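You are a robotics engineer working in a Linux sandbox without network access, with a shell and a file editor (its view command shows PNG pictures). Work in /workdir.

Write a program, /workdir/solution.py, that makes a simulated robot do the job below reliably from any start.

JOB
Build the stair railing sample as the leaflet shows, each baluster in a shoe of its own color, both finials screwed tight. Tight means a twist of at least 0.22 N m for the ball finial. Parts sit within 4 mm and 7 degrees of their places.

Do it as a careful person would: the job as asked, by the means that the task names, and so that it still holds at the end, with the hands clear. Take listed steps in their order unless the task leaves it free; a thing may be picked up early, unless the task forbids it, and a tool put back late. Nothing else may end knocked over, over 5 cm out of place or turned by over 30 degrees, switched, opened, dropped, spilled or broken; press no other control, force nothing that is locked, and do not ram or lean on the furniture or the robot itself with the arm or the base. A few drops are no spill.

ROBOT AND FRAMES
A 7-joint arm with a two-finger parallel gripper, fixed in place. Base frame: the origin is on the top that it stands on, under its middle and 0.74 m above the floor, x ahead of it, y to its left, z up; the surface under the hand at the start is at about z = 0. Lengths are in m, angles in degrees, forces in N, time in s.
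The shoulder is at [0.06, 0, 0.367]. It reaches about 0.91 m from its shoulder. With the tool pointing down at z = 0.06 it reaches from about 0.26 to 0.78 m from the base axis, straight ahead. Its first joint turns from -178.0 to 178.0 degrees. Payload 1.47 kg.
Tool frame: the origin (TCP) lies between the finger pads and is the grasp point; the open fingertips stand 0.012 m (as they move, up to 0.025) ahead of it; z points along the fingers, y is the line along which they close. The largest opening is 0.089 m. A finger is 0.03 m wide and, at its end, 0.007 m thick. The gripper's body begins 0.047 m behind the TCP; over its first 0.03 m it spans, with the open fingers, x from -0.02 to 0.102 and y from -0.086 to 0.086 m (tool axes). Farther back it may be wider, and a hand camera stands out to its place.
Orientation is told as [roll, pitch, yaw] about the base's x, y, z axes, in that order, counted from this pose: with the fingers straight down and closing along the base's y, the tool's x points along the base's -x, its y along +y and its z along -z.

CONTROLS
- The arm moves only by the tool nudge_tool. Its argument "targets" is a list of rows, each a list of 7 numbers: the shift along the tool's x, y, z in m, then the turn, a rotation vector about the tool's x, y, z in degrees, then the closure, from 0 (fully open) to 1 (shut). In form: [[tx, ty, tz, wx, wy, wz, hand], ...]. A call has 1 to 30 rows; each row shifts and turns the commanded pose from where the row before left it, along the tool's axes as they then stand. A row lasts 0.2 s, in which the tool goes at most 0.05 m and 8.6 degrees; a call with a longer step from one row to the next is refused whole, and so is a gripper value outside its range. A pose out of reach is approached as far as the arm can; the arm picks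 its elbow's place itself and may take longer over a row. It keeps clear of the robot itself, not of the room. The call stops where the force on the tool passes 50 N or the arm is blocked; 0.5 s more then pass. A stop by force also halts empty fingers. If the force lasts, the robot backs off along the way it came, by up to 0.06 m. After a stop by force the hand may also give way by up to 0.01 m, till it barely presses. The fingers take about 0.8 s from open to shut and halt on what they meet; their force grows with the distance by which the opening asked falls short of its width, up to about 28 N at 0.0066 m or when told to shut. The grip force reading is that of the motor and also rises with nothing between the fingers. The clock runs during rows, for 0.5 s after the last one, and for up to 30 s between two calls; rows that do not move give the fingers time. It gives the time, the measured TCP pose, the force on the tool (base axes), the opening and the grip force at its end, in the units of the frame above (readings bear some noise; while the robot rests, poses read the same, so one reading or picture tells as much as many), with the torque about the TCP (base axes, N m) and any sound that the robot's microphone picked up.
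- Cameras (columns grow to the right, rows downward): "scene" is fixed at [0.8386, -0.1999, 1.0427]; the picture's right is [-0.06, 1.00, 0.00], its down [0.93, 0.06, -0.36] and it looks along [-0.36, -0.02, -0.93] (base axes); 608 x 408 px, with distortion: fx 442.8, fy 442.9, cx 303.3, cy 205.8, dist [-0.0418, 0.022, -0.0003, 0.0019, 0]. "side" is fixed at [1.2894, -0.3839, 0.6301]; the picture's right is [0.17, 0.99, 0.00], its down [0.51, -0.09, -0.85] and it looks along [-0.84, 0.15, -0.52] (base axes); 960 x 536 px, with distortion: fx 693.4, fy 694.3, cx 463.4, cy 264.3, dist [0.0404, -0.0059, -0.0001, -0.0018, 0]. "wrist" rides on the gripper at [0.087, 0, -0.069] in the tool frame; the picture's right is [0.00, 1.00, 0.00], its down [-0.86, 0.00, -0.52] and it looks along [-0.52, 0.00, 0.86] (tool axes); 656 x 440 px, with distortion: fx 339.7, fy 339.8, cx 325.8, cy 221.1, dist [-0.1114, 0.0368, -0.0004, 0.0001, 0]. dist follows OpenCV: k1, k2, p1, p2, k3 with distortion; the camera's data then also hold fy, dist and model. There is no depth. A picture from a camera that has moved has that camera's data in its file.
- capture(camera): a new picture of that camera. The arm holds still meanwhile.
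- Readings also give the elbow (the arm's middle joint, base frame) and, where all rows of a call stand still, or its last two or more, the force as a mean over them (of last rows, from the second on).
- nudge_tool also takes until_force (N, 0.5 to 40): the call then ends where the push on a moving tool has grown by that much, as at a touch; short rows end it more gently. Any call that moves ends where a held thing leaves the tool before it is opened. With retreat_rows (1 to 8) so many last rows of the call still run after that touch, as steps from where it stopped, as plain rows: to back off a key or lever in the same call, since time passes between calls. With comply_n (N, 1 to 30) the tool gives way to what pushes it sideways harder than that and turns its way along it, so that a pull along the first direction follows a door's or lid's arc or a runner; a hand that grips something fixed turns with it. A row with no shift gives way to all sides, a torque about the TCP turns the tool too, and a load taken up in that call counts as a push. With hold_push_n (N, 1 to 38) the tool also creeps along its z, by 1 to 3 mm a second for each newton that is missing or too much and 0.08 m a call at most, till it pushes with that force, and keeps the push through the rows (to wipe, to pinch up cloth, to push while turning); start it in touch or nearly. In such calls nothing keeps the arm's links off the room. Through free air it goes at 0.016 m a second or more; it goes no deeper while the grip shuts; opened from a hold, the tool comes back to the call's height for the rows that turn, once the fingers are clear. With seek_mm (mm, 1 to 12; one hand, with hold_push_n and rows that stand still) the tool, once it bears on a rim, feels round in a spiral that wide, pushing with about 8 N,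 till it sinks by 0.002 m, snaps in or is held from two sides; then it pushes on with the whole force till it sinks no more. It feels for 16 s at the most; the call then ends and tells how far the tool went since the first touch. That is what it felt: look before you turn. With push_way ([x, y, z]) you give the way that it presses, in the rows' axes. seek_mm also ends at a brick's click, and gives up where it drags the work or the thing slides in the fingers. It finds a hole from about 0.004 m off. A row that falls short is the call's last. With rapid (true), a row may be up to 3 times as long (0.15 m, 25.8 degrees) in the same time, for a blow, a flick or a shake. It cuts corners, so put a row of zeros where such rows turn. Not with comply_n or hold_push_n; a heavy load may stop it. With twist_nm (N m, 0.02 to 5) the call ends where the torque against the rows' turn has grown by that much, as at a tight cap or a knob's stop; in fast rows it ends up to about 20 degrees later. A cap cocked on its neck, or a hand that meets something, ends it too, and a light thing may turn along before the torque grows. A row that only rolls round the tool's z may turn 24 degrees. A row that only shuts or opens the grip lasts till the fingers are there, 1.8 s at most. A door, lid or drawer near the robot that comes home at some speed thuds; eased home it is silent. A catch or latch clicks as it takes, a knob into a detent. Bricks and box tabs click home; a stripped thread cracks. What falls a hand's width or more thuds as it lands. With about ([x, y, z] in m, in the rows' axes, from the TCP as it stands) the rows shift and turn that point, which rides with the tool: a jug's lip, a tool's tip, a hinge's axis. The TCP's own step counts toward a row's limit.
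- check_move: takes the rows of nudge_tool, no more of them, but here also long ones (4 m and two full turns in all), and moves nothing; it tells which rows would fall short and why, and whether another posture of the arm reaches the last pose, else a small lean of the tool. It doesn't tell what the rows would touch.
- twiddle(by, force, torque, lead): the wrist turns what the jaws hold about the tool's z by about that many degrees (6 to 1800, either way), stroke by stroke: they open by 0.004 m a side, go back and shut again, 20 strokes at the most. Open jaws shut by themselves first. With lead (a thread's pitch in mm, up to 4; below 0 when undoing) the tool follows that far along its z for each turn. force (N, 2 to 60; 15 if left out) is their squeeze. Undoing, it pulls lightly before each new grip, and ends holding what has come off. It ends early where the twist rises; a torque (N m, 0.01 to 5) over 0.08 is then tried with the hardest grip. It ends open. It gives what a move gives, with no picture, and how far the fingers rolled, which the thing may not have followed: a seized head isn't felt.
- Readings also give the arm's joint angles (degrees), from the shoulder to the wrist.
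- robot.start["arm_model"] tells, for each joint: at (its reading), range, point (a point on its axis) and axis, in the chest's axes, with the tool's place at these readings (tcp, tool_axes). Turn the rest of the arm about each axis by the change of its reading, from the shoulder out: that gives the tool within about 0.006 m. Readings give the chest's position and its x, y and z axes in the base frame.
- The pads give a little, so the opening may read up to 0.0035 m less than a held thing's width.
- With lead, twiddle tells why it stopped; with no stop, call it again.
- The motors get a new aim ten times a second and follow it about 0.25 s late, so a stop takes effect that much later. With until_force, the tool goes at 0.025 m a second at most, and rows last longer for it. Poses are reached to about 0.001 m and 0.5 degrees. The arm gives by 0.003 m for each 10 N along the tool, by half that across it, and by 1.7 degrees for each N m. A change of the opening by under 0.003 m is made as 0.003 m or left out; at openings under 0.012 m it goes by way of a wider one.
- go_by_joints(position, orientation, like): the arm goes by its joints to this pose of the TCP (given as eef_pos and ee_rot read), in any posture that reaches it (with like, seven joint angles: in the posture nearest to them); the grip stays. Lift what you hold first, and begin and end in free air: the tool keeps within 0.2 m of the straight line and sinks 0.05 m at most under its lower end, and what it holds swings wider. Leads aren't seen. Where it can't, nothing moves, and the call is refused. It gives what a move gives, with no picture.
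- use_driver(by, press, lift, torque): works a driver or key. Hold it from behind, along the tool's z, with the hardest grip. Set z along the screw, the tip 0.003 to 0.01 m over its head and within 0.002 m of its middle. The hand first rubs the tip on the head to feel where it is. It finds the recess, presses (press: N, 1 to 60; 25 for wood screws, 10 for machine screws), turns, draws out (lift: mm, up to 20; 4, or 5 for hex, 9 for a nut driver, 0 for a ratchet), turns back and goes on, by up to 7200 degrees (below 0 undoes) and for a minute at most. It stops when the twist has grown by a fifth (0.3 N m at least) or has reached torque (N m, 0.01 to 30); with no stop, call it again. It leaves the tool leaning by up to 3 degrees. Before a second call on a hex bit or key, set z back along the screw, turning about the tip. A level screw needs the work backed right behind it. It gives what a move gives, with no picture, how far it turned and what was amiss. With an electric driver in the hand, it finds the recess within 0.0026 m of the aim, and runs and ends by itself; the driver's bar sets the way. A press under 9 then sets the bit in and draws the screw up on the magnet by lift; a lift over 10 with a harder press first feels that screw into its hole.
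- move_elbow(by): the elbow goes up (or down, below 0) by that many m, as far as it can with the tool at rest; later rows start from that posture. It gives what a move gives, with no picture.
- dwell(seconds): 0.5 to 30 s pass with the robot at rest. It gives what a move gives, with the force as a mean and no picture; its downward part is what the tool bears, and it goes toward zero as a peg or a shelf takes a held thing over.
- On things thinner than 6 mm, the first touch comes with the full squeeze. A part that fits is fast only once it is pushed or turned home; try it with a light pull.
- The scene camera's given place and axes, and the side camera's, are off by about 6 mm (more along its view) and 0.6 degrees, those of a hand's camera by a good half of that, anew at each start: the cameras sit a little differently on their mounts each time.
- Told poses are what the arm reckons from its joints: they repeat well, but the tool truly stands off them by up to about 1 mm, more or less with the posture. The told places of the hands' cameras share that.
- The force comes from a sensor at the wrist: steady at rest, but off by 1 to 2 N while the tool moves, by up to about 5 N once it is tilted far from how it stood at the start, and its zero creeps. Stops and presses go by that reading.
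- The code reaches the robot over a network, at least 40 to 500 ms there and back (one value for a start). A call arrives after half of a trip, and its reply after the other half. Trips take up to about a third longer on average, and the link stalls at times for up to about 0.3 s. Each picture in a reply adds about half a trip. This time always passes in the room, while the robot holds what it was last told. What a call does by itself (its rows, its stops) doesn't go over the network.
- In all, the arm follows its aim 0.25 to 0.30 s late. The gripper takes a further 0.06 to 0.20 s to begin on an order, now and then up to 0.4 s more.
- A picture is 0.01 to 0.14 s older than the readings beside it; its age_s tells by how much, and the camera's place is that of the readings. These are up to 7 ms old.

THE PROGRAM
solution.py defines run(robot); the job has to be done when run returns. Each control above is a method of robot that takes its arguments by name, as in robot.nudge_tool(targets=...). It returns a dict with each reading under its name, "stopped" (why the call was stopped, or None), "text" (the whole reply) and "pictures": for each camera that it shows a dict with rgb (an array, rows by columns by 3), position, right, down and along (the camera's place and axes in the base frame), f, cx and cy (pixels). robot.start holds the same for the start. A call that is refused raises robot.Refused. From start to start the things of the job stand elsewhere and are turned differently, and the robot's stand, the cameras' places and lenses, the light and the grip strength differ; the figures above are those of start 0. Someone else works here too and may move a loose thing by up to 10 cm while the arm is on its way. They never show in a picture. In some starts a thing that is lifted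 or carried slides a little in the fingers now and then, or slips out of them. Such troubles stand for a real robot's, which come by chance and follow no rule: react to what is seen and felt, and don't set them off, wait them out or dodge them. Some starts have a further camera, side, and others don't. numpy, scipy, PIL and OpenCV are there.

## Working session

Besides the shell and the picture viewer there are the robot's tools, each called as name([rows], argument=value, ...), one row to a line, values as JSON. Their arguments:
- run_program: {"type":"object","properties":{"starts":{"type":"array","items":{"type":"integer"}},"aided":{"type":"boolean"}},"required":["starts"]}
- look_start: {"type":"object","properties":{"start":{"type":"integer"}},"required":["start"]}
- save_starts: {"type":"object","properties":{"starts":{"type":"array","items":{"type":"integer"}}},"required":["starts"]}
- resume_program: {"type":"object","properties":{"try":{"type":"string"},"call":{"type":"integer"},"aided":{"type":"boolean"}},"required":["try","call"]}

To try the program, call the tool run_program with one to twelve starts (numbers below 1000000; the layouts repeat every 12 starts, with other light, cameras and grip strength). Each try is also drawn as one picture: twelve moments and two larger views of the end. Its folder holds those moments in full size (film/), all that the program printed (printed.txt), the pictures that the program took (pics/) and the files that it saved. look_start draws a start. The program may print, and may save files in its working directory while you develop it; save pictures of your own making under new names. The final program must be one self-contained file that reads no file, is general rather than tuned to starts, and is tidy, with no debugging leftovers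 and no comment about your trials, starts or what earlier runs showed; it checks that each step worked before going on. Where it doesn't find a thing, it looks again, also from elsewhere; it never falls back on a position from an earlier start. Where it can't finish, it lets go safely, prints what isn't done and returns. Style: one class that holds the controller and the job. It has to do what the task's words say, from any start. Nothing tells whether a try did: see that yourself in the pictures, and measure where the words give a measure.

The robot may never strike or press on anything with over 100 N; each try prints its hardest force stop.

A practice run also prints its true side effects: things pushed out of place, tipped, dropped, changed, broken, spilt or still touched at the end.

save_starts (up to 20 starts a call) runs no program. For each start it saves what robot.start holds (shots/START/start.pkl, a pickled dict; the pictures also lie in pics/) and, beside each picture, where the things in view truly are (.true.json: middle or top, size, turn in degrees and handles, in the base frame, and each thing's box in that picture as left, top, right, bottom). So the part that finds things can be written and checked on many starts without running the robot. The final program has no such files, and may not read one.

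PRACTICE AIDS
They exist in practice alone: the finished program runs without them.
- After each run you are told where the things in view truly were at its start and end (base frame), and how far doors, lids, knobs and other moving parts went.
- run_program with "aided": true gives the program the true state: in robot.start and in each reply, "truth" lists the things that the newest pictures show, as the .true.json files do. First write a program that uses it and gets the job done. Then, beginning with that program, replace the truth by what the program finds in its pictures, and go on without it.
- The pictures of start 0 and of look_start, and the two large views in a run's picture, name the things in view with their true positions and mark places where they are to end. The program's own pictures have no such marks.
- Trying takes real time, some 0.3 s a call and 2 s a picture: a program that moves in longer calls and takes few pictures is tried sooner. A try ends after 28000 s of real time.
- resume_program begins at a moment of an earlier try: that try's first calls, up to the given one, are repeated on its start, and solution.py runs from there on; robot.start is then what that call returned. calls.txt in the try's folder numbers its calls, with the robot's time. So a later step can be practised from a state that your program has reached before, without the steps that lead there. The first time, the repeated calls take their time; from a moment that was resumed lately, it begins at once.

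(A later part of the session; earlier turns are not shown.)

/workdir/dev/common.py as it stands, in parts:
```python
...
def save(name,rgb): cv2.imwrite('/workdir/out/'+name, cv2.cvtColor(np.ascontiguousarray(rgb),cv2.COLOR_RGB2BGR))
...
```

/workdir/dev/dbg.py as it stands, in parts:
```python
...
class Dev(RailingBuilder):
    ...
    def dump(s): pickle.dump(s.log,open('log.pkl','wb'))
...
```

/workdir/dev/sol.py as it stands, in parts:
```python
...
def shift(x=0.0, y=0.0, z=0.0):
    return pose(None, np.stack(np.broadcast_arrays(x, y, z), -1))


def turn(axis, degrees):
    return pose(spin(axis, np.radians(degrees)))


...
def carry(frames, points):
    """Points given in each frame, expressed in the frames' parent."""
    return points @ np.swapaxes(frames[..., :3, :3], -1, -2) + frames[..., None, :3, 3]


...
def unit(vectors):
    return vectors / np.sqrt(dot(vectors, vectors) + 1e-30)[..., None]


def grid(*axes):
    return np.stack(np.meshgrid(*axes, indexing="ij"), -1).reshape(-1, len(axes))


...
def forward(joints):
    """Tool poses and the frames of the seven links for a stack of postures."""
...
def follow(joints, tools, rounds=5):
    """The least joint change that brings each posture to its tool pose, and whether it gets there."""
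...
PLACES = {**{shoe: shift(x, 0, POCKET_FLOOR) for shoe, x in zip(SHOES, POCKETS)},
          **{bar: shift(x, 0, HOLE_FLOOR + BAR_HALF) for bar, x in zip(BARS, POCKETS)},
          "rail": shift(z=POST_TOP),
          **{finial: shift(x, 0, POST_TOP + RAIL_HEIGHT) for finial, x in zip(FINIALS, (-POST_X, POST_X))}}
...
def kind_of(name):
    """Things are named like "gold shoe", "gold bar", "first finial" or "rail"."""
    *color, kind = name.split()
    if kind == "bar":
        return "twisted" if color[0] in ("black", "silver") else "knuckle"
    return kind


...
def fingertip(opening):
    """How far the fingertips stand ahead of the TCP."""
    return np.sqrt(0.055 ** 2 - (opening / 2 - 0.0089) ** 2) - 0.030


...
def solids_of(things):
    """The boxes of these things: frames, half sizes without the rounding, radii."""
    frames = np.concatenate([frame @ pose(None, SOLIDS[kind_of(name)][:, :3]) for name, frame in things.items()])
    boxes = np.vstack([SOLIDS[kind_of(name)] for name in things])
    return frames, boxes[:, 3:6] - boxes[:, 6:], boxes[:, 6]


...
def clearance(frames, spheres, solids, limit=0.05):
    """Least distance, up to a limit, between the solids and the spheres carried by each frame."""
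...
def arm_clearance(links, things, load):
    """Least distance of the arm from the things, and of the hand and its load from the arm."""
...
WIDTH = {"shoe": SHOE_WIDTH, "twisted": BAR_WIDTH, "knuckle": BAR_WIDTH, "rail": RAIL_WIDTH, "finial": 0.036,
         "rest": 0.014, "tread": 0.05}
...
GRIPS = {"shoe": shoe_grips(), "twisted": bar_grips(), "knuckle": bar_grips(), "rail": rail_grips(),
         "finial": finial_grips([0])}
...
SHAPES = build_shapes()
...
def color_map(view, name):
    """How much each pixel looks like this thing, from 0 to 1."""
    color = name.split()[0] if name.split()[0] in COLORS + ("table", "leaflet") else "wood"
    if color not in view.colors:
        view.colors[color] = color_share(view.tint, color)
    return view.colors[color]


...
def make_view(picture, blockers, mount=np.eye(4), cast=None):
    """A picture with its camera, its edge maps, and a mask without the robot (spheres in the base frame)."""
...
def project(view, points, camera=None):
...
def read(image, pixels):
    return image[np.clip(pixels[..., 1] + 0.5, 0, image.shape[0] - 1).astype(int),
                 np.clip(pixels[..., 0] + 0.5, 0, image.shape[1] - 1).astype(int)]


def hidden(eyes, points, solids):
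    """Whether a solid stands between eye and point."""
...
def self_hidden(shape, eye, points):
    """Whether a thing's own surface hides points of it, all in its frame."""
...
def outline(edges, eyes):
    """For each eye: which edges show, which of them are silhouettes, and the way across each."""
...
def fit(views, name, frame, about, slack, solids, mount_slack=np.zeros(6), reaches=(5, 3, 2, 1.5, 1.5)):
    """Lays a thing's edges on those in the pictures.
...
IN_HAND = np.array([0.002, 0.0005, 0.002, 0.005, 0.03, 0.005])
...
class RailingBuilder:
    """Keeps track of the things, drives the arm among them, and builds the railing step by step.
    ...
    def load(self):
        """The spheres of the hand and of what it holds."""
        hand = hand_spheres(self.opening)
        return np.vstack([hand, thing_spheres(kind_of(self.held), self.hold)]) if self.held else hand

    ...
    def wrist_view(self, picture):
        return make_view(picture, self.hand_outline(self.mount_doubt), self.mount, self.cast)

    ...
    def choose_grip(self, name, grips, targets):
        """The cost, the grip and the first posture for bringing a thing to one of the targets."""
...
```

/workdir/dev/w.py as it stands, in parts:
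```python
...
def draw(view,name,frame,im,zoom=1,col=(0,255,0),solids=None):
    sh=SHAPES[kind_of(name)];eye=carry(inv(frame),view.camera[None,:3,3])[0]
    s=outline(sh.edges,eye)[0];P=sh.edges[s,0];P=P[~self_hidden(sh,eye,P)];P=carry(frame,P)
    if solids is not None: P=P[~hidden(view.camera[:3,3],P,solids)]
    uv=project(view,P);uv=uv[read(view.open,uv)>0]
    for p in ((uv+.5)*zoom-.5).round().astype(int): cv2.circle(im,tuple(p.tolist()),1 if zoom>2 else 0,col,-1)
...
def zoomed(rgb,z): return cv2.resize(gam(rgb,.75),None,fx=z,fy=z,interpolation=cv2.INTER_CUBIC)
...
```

```bash
cd /workdir/runs; for s in 0 1 7; do echo "== $s"; grep -E "^\*|^TROUB|pic" 021_start$s/log.txt | grep -A9 "gripped" | head -10 | cut -c1-140; done; for s in 3 4; do echo "== $s";  grep -E "^\*|^TROUB|^INST" 021_start$s/log.txt | grep -A60 "INSTALL black bar" | grep -v "guess\|close" | head -44 | cut -c1-140; done
```

```text
== 0
* gripped [ 0.1 -0.1  0.3  0.  -0.   0.1] [-0.7  0.2  0.7  0.1 14.  -0. ]
  pic 15
* hold 0.68 [-0.2 -0.3  0.5  0.7  1.6  0.7]
  pic 16
* hold 0.87 [-1.2 -0.2  0.5  0.9 33.7 -0.4]
  pic 17
* hold 21.98 [ -5.9  -0.1  -9.5   2.9 418.7  -1.6]
* seen tread 1.47 0.30 [-0.5 -0.7  0.   0.   0.   1.4]
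TROUBLE RuntimeError('the arm fell short') cpu 119
TROUBLE RuntimeError('the black shoe cannot be put there as it is held') cpu 119
== 1
* gripped [-0.  -0.2 -0.1  3.8 -3.5  1.1] [-0.2  0.6 -0.1 -0.9  4.1 -0.1]
  pic 16
* hold 0.30 [-0.  -0.2  0.1  0.1 -0.5 -0.5]
  pic 17
* hold 0.57 [-0.3 -0.4  0.3  0.7  1.6 -0.2]
  pic 18
* hold 16.48 [ -9.5   0.4  -4.7   0.3 412.6   0.2]
* seen tread 1.58 0.29 [ 0.1 -0.6  0.   0.   0.  -0. ]
TROUBLE RuntimeError('the arm was stopped') cpu 121
TROUBLE RuntimeError('the black shoe cannot be put there as it is held') cpu 121
== 7
* gripped [-0.7 -0.4 -0.4  0.7 -5.2  2.6] [-1.2 -0.   0.9  0.2  8.1 -0.5]
  pic 15
* hold 0.75 [ 0.2 -0.3 -0.7  0.5  0.5  0.5]
  pic 16
* hold 0.79 [-0.1 -0.4  0.6  0.9 -2.3  0.6]
  pic 17
* hold 23.72 [ -4.2   0.2 -11.8  -3.  412.5   1.8]
* seen tread 1.52 0.29 [0.2 0.  0.  0.  0.  0.4]
TROUBLE RuntimeError('the arm fell short') cpu 109
TROUBLE RuntimeError('the black shoe cannot be put there as it is held') cpu 109
== 3
INSTALL black bar call 143 cpu 103
* grip black bar inf 10.00 6.05 inf
* slide rest [   90.    -90.      0.      0.      0.  -1047.2] inf
* slide rest [   60.   -30.     0.     0.     0. -1309.] 14.08
* seen rest 1.92 0.46 [ 0.6  1.1  0.   0.   0.  -1.2]
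TROUBLE RuntimeError('there is no grip on the black bar') cpu 117
INSTALL black bar call 172 cpu 117
TROUBLE RuntimeError('there is no grip on the black bar') cpu 124
INSTALL black bar call 180 cpu 124
TROUBLE RuntimeError('there is no grip on the black bar') cpu 130
INSTALL black bar call 187 cpu 130
TROUBLE RuntimeError('there is no grip on the black bar') cpu 149
INSTALL black bar call 204 cpu 149
* grip black bar 10.95 30.00 3.65 3.32
* seen black bar 1.01 0.99 [-1.   0.  -0.2 -0.  -2.2 -0. ]
* gripped [-0.5  0.   0.4 -0.5  3.5  2.1] [ 0.8  0.2 -2.1  1.8  7.9  3.2]
* hold 52.34 [ -7.    0.   10.6  -0.1 327.8   0.2]
* hold 4.40 [ 1.7 -0.1 -2.7  0.2 17.8 -0.2]
* hold 1.60 [ 0.8  0.5 -0.6 -0.9  5.3  0.9]
* seen tread 1.78 0.51 [ 0.4 -0.7  0.   0.   0.  -4.7]
* short [-0.1 -0.  14.6  3.4 -4.1  1.5]
* short [-0.2 -0.1 14.6  3.4 -5.5  0.8]
* short [ -8.9   7.6 -31.9  87.3  68.4  49.1]
* seen tread 1.76 0.55 [-0.2  0.3  0.   0.   0.   0.3]
* sits black bar -0.12 0.83 [ 1.2 -2.3  0.3  0.5 -0.1  2.2]
* seen tread 1.56 0.40 [ 0.   0.3  0.   0.   0.  -0.4]
* sits black bar 0.27 0.83 [ 0.4 -0.  -0.1 -0.2  0.1 -3.4]
* seen tread 1.59 0.59 [-0.1 -0.3  0.   0.   0.  -1. ]
* sits black bar -0.23 0.85 [-0.8 -0.5 -0.  -0.  -0.1 -0.7]
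* seen tread 1.77 0.33 [-1.3  0.5  0.   0.   0.  -0.9]
* sits black bar -0.28 0.81 [-0.4 -0.5  0.   0.4  0.1  0.1]
TROUBLE RuntimeError('the black bar does not show in its place') cpu 169
INSTALL black bar call 252 cpu 169
TROUBLE RuntimeError('there is no grip on the black bar') cpu 173
INSTALL black bar call 256 cpu 173
TROUBLE RuntimeError('there is no grip on the black bar') cpu 177
INSTALL black bar call 260 cpu 177
* slide rest [ 60.   30.    0.    0.    0.  261.8] 6.91
* seen rest 1.93 0.57 [-3.3 -0.3  0.   0.   0.   0.7]
TROUBLE RuntimeError('there is no grip on the black bar') cpu 192
== 4
INSTALL black bar call 166 cpu 138
* grip black bar 18.02 10.00 6.95 5.68
* slide rest [  30.    30.     0.     0.     0.  -785.4] 13.46
* seen rest 1.09 0.27 [ 3.  -0.2  0.   0.   0.  -0. ]
INSTALL black bar call 181 cpu 140
* grip black bar 16.36 10.00 6.95 5.03
* slide rest [  30.    30.     0.     0.     0.  -785.4] 8.86
* seen rest 2.02 0.37 [-0.1  0.   0.   0.   0.  -5.4]
* grip black bar 9.49 20.00 2.10 3.61
* seen black bar 0.97 0.99 [-0.1 -0.   2.5  0.  -2.4 -0. ]
* gripped [ 0.5  0.4 -0.2 -5.8  3.5 -1.6] [ 2.8 -0.2 -3.8 -0.1 10.9 -1.3]
* hold 79.48 [ -4.9  -0.2  12.2   0.4 522.5  -0.3]
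* hold 1.12 [ 0.6  0.5 -0.5 -0.8  2.9  1.2]
* hold 1.18 [ 0.4  0.4 -0.9 -0.6  4.4  0.9]
* seen tread 1.66 0.51 [-0.5 -0.5  0.   0.   0.   0.4]
* short [-0.1  1.   3.  -6.3 -1.3 -6.8]
* seen tread 1.70 0.61 [0.1 0.2 0.  0.  0.  0.1]
* sits black bar -0.04 0.84 [-0.3 -2.2 -0.2  0.4  0.  -3.3]
* seen tread 1.72 0.58 [-0.8 -1.1 -0.   0.   0.  -3. ]
* sits black bar 0.40 0.82 [-1.7 -0.1  0.  -0.4 -2.2 -3.2]
* seen tread 1.73 0.30 [0.1 0.9 0.  0.  0.  3.5]
* sits black bar 0.04 0.80 [-1.7  2.5  0.5 -0.1 -0.1  0.5]
* seen tread 1.48 0.26 [-0.7  1.9  0.   0.   0.  -2.1]
* sits black bar -0.10 0.79 [-1.6  0.2  0.2 -0.5  0.2  0.3]
TROUBLE RuntimeError('the black bar does not show in its place') cpu 157
INSTALL black bar call 247 cpu 157
TROUBLE RuntimeError('there is no grip on the black bar') cpu 162
INSTALL black bar call 251 cpu 162
TROUBLE RuntimeError('there is no grip on the black bar') cpu 165
INSTALL black bar call 255 cpu 165
TROUBLE RuntimeError('there is no grip on the black bar') cpu 171
INSTALL black bar call 262 cpu 171
TROUBLE RuntimeError('there is no grip on the black bar') cpu 176
INSTALL black bar call 269 cpu 176
TROUBLE RuntimeError('there is no grip on the black bar') cpu 182
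INSTALL black bar call 277 cpu 182
TROUBLE RuntimeError('there is no grip on the black bar') cpu 187
```

```bash
cd /workdir/dev && cat > h1.py <<'EOF'
from w import *
import sys
ims=[]
for run,ks in (('021_start0',(14,17)),('021_start4',None)):
    L=pickle.load(open(f'../runs/{run}/log.pkl','rb'))
    if ks is None: ks=[k for k,l in enumerate(L) if l['held']=='black bar'][:2]
    for k in ks:
        l=L[k];v=make_view(l['p'],[],l['mount'],l['cast']);im=zoomed(l['p']['rgb'],3);draw(v,l['held'],l['tool']@l['hold'],im,3,(255,0,255));ims.append(im[480:1200,630:1350][::1,::1])
        print(run,k,[ (t['centre'],t.get('tilt')) for t in l['truth'] if l['held'].split()[0] in t['name']],(l['tool']@l['hold'])[:3,3].round(3))
save('a.png',cv2.resize(np.hstack(ims),None,fx=.6,fy=.6,interpolation=cv2.INTER_AREA))
EOF
OMP_NUM_THREADS=1 python3 h1.py
```

```text
021_start0 14 [([0.393, 0.028, 0.01], 0), ([0.573, -0.509, 0.018], 90)] [ 0.393  0.029 -0.   ]
021_start0 17 [([0.411, -0.336, 0.052], 0), ([0.573, -0.509, 0.018], 90)] [ 0.411 -0.336  0.042]
021_start4 44 [([0.455, -0.292, 0.037], 0), ([0.601, -0.487, 0.018], 90)] [ 0.604 -0.488  0.018]
021_start4 45 [([0.455, -0.292, 0.037], 0), ([0.581, -0.481, 0.089], 90)] [ 0.584 -0.482  0.089]
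```

View /workdir/out/a.png

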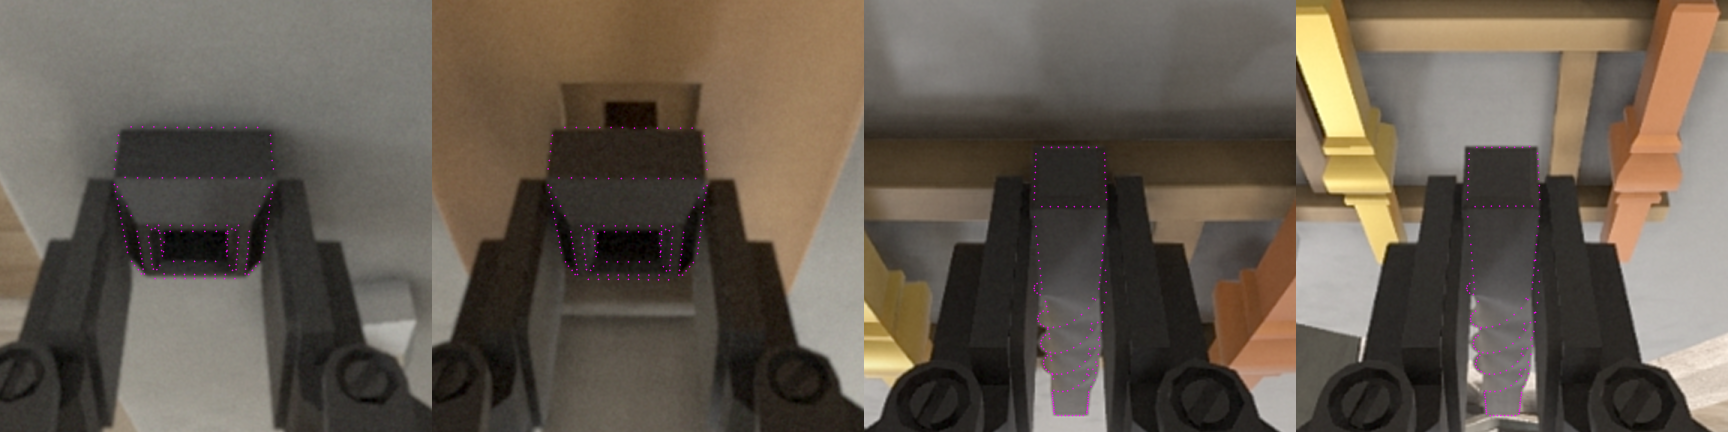

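```bash
cd /workdir/dev && cat > h2.py <<'EOF'
from w import *
import glob,sys
D=[]
for d in sorted(glob.glob('../runs/01[5-8]*')+glob.glob('../runs/02*')):
    try: L=pickle.load(open(d+'/log.pkl','rb'))
    except Exception: continue
    prev=None;cnt=0
    for k,l in enumerate(L):
        if l['held']!=prev: hold=l['hold'];cnt=0
        prev=l['held']
        if l['held'] and l['opening']>.008 and l['opening']<.0505 and cnt<4 and d>'../runs/020':
            D.append(dict(id=d[8:]+':%d'%k,name=l['held'],hold=hold,first=cnt==0,**{x:l[x] for x in('p','tool','opening','mount','cast')}))
        cnt+=1
pickle.dump(D,open('/tmp/held.pkl','wb'));print(len(D))
from collections import Counter;print(Counter(x['name'] for x in D))
EOF
python3 h2.py; cat > h3.py <<'EOF'
from w import *
from multiprocessing import Pool
D=pickle.load(open('/tmp/held.pkl','rb'))
def setup(x):
    v=make_view(x['p'],[],x['mount'],x['cast']);side=shift(0,WIDTH[kind_of(x['name'])]/2,fingertip(x['opening']))
    return v,solids_of({'l finger':x['tool']@side,'r finger':x['tool']@turn(2,180)@side})
def parts(v,name,frames,shape,solids):
    color,eyes=color_map(v,name),carry(inv(frames),v.camera[None,:3,3])[:,0]
    shown,rim,across=outline(shape.edges,eyes);P=carry(frames,shape.edges[:,0]);at=project(v,P)
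    n=unit(project(v,carry(frames,shape.edges[:,0]+1e-4*across))-at);seen=shown*read(v.open,at)*~hidden(v.camera[:3,3],P,solids)
    g=read(v.grain,at);nx,ny=np.moveaxis(n,-1,0);al=g[...,0]*(nx*nx-ny*ny)+g[...,1]*2*nx*ny
    w=seen*ny*ny;w2=seen*nx*nx
    return (al*w).sum(1)/(w.sum(1)+2),(al*w2).sum(1)/(w2.sum(1)+2),(read(color,at-4*n)*w*rim).sum(1)/((w*rim).sum(1)+2),(read(color,at+4*n)*w*rim).sum(1)/((w*rim).sum(1)+2)
def one(x):
    v,so=setup(x);name=x['name'];F=fit([v],name,x['tool']@x['hold'],x['tool'],IN_HAND,so)[0]
    sh=SHAPES[kind_of(name)];eye=carry(inv(F),v.camera[None,:3,3])[0]
    e=sh.edges[~self_hidden(sh,eye,sh.edges[:,0])];e=e[:max(250,0)] if len(e)<400 else e[:400];sh=SimpleNamespace(edges=e)
    G=grid(np.arange(-.012,.0121,.001),np.arange(-.012,.0121,.001),np.arange(-24,25,2));M=x['tool']@shift(G[:,0],0,G[:,1])@turn(1,G[:,2])@inv(x['tool'])@F
    r=np.hstack([np.array(parts(v,name,M[i:i+1000],sh,so)) for i in range(0,len(M),1000)])
    far=norm(carry(M,e[:20,0])-carry(F,e[:20,0]),axis=-1).max(1)
    return x['id'],name,r.astype(np.float32),far.astype(np.float32)
if __name__=='__main__':
    cv2.setNumThreads(1);R=Pool(2).map(one,D);pickle.dump(R,open('/tmp/heldR.pkl','wb'))
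EOF
OMP_NUM_THREADS=1 timeout 570 python3 h3.py; cat > h4.py <<'EOF'
import pickle,numpy as np
R=pickle.load(open('/tmp/heldR.pkl','rb'))
for w in ((1,0,0,0),(1,.5,0,0),(1,1,0,0),(1,1,.3,.3),(1,.5,.3,.3),(1,1,.6,.6),(1,1,.3,0)):
    o={}
    for i,n,r,far in R:
        s=np.array([w[0],w[1],w[2],-w[3]])@r/(w[0]+w[1]);o.setdefault(n if 'black' in n or 'silver' in n else n.split()[-1],[]).append((s[far<1e-6].max(),s[far<.003].max()-s[far>.008].max()))
    print(w,' | '.join('%s %.2f %.2f/%.2f'%(n,np.min(np.array(x)[:,0]),np.min(np.array(x)[:,1]),np.median(np.array(x)[:,1])) for n,x in o.items()))
EOF
python3 h4.py
```

```text
115
Counter({'black shoe': 32, 'gold shoe': 16, 'silver shoe': 16, 'copper shoe': 16, 'black bar': 12, 'first finial': 7, 'gold bar': 4, 'silver bar': 4, 'copper bar': 4, 'rail': 4})
(1, 0, 0, 0) black shoe 0.26 -0.24/0.09 | shoe 0.66 0.07/0.14 | silver shoe 0.59 -0.01/0.16 | black bar 0.37 -0.25/0.02 | bar 0.51 -0.05/0.01 | silver bar 0.48 -0.25/0.00 | rail 0.15 -0.03/-0.03 | finial 0.44 -0.08/0.05
(1, 0.5, 0, 0) black shoe 0.33 -0.01/0.14 | shoe 0.64 0.13/0.19 | silver shoe 0.61 0.05/0.21 | black bar 0.31 -0.29/0.05 | bar 0.49 0.03/0.08 | silver bar 0.46 -0.07/0.06 | rail 0.26 -0.05/-0.04 | finial 0.41 -0.05/0.06
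(1, 1, 0, 0) black shoe 0.36 0.09/0.16 | shoe 0.62 0.15/0.20 | silver shoe 0.62 0.07/0.22 | black bar 0.23 -0.33/0.05 | bar 0.46 0.05/0.08 | silver bar 0.45 -0.05/0.04 | rail 0.32 -0.06/-0.04 | finial 0.40 -0.04/0.06
(1, 1, 0.3, 0.3) black shoe 0.37 0.02/0.17 | shoe 0.71 0.15/0.22 | silver shoe 0.62 0.09/0.22 | black bar 0.28 -0.33/0.03 | bar 0.48 0.05/0.10 | silver bar 0.52 -0.01/0.04 | rail 0.36 -0.06/-0.04 | finial 0.43 0.00/0.06
(1, 0.5, 0.3, 0.3) black shoe 0.35 -0.10/0.14 | shoe 0.75 0.13/0.19 | silver shoe 0.61 0.08/0.21 | black bar 0.34 -0.30/-0.01 | bar 0.52 0.03/0.09 | silver bar 0.56 -0.07/0.05 | rail 0.31 -0.05/-0.04 | finial 0.45 -0.00/0.06
(1, 1, 0.6, 0.6) black shoe 0.39 -0.08/0.17 | shoe 0.75 0.15/0.22 | silver shoe 0.61 0.08/0.20 | black bar 0.32 -0.34/-0.06 | bar 0.51 0.02/0.11 | silver bar 0.54 0.00/0.04 | rail 0.40 -0.06/-0.05 | finial 0.46 -0.01/0.05
(1, 1, 0.3, 0) black shoe 0.46 0.07/0.17 | shoe 0.77 0.15/0.21 | silver shoe 0.70 0.09/0.23 | black bar 0.29 -0.40/0.04 | bar 0.60 0.05/0.09 | silver bar 0.58 -0.07/0.02 | rail 0.37 -0.06/-0.04 | finial 0.47 0.00/0.06
```

```bash
cd /workdir/runs && grep -E "^\*|^TROUB|^INST" 021_start3/log.txt | grep -A22 "seen rest 1.92" | cut -c1-120; grep -B8 -A1 "fingers did not" 021_start4/log.txt | cut -c1-200; grep -B7 -m1 "TROUB" 021_start5/log.txt | cut -c1-200
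```

```text
* seen rest 1.92 0.46 [ 0.6  1.1  0.   0.   0.  -1.2]
* guess gold bar 1.89 [ 693.3 -355.1   18. ]
* guess copper bar 0.56 [ 769.5 -284.1   18. ]
* close copper bar 1.65 [ 776.6 -291.9   18. ]
* guess rest 1.34 [ 713.2 -340.3    0. ]
* guess black bar 1.00 [ 599.7 -193.7   18. ]
* close black bar 1.14 [ 599.4 -192.2   18. ]
* guess silver bar 1.63 [ 653.8 -387.9   18. ]
TROUBLE RuntimeError('there is no grip on the black bar') cpu 117
INSTALL black bar call 172 cpu 117
* guess black bar 0.72 [ 510.4 -111.7   18. ]
* close black bar 1.05 [ 505.1 -108.4   18. ]
TROUBLE RuntimeError('there is no grip on the black bar') cpu 124
INSTALL black bar call 180 cpu 124
* guess black bar 0.83 [446.3 -92.6  18. ]
* close black bar 0.79 [437.6 -86.4  18. ]
TROUBLE RuntimeError('there is no grip on the black bar') cpu 130
INSTALL black bar call 187 cpu 130
* guess black bar 0.83 [438.8 -84.9  18. ]
* close black bar 0.65 [438.2 -87.8  18. ]
* guess black bar 0.75 [ 685.3 -271.4    8.5]
* close black bar 0.87 [ 660.2 -279.3   18. ]
TROUBLE RuntimeError('there is no grip on the black bar') cpu 149
  #172 nud t342 p[0.5256, -0.452, 0.0889] r[0.0, -15.0, 103.6] F[-0.1, 0.0, 0.1] M[0.0, 0.0, 0.0] op0.0301  
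  pic 38
* seen rest 1.09 0.27 [ 3.  -0.2  0.   0.   0.  -0. ]
  #174 nud t344 p[0.5232, -0.4416, 0.0556] r[0.0, -15.0, 104.1] F[-0.3, -0.2, 0.0] M[0.03, -0.03, 0.0] op0.0301  
  #175 nud t345 p[0.5226, -0.4409, 0.0556] r[0.0, -15.0, 103.6] F[-0.3, 0.0, 0.1] M[0.0, -0.03, 0.0] op0.0301  
  #176 nud t346 p[0.5214, -0.4345, 0.0311] r[0.0, -15.0, 103.6] F[-0.5, -0.3, 0.0] M[0.05, -0.06, -0.01] op0.0301 {'until_force': 6} 
  #177 nud t347 p[0.5214, -0.4345, 0.0312] r[0.0, -15.0, 103.6] F[-0.4, -0.1, 0.0] M[0.03, -0.05, -0.01] op0.0301  
  #178 nud t349 p[0.5214, -0.4345, 0.0312] r[0.0, -15.0, 103.6] F[-0.3, -0.1, 0.0] M[0.03, -0.03, 0.0] op0.0000  
TROUBLE RuntimeError('the fingers did not close on the rest') cpu 140
  #179 nud t350 p[0.5214, -0.4345, 0.0312] r[0.0, -15.0, 103.6] F[-0.4, -0.2, 0.3] M[0.03, -0.05, -0.01] op0.0000  
  #68 nud t183 p[0.4608, -0.3144, 0.0611] r[0.1, -16.1, -44.0] F[0.1, 0.1, 0.5] M[-0.01, 0.03, -0.02] op0.0460  
  #69 nud t185 p[0.4446, -0.2993, 0.1287] r[0.1, -15.7, -44.5] F[0.1, 0.3, 0.3] M[-0.05, 0.02, -0.04] op0.0460  
  pic 17
* seen tread 1.64 0.34 [-0.3 -0.7  0.   0.   0.  -0.4]
* sits black shoe 1.38 0.99 [ 0.8  0.5  0.3 -0.1 -0.   0.9]
INSTALL gold shoe call 70 cpu 102
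* grip gold shoe 10.24 0.00 2.33 4.46
TROUBLE RuntimeError('there is no clear way') cpu 114
```

```bash
cd /workdir/dev && cat >> w.py <<'EOF'
def offline(run,k=None,call=None):
    import types
    s=int(run.split('start')[1]);L=pickle.load(open(f'/workdir/runs/{run}/log.pkl','rb'));b=RailingBuilder(types.SimpleNamespace(start=load(s%12)))
    l=L[k] if k is not None else [x for x in L if x['n']<=call][-1]
    if call is not None:
        for a,v in pickle.loads(pickle.load(open(f'/workdir/runs/{run}/snaps.pkl','rb'))[call]).items(): setattr(b,a,v)
    else: b.things,b.held,b.hold,b.mount,b.cast,b.mount_doubt=dict(l['things']),l['held'],l['hold'],l['mount'],l['cast'],.002
    b.tool,b.joints,b.opening=l['tool'],l['joints'],l['opening'];b.view=b.wrist_view(l['p']);b.trace=lambda *a:print(*[np.round(x,3) if not isinstance(x,str) and x is not None else x for x in a])
    return b,L
np.set_printoptions(precision=3,suppress=True,linewidth=200)
EOF
cat > d2.py <<'EOF'
from w import *
b,L=offline('021_start5',call=70);n='gold shoe'
c,g,q=b.choose_grip(n,GRIPS['shoe'],b.things['tread']@PLACES[n])
print(np.degrees(b.joints).round(),np.degrees(q).round())
load_,solids=b.load(),solids_of(b.things)
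def room(j):
    tools,links=forward(j);return np.array([clearance(tools,load_,solids),arm_clearance(links,b.things,load_),0.45*(tools[:,2,:3]@load_[:,:3].T+tools[:,2,3:]-load_[:,3]).min(1)])
print(room(np.linspace(b.joints,q,12)));print(inv(b.things['table'])@forward(q)[0]);print(inv(b.things['tread'])@b.things['table'],inv(b.things['tread'])@b.things['leaflet'])
for k in range(5):
    q=follow(q[None],shift(z=.05)@forward(q[None])[0])[0][0];print(room(q[None]).ravel(),np.degrees(q).round())
EOF
OMP_NUM_THREADS=1 python3 d2.py; OMP_NUM_THREADS=1 python3 - <<'EOF'
import os,sys;sys.path.insert(0,'/workdir/dev');os.chdir('/workdir/dev')
os.system("grep -E '^\*|pic' ../runs/021_start3/log.txt | grep -A12 'seen rest 1.92' | cut -c1-60 | tr '\n' ';'")
EOF
```

```text
grip gold shoe 10.243 0.0 2.333 4.465
[-116.   81.   85.  131. -100.   72. -118.] [  24.   82.  -85.  151.   90.   81. -137.]
[[ 0.038 -0.011 -0.052 -0.018 -0.023 -0.029 -0.044 -0.041 -0.052 -0.025  0.012  0.041]
 [ 0.031  0.031 -0.015 -0.021 -0.032 -0.019 -0.04  -0.042  0.008  0.031  0.031  0.031]
 [ 0.046 -0.005 -0.024 -0.015 -0.013 -0.014 -0.008  0.003  0.007  0.004  0.005  0.035]]
[[-0.582 -0.813  0.     0.134]
 [-0.813  0.582  0.     0.135]
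 [-0.     0.    -1.     0.102]
 [ 0.     0.     0.     1.   ]]
[[ 1.     0.006  0.     0.001]
 [-0.006  1.     0.     0.07 ]
 [ 0.     0.     1.     0.   ]
 [ 0.     0.     0.     1.   ]] [[ 0.991  0.135  0.    -0.178]
 [-0.135  0.991  0.     0.279]
 [ 0.     0.     1.     0.   ]
 [ 0.     0.     0.     1.   ]]
[0.041 0.031 0.058] [  26.   81.  -96.  151.   81.   85. -136.]
[0.041 0.031 0.08 ] [  26.   80. -105.  150.   72.   89. -135.]
[0.047 0.031 0.103] [  25.   79. -114.  146.   64.   93. -134.]
[0.05  0.031 0.125] [  24.   77. -121.  141.   57.   98. -133.]
[0.05  0.031 0.148] [  22.   74. -127.  135.   51.  102. -133.]
* seen rest 1.92 0.46 [ 0.6  1.1  0.   0.   0.  -1.2];  pic 36;* guess gold bar 1.89 [ 693.3 -355.1   18. ];* guess copper bar 0.56 [ 769.5 -284.1   18. ];  pic 37;* close copper bar 1.65 [ 776.6 -291.9   18. ];* guess rest 1.34 [ 713.2 -340.3    0. ];* guess black bar 1.00 [ 599.7 -193.7   18. ];  pic 38;* close black bar 1.14 [ 599.4 -192.2   18. ];* guess silver bar 1.63 [ 653.8 -387.9   18. ];  pic 39;* guess black bar 0.72 [ 510.4 -111.7   18. ];<stdin>:2: SyntaxWarning: invalid escape sequence '\*'
```

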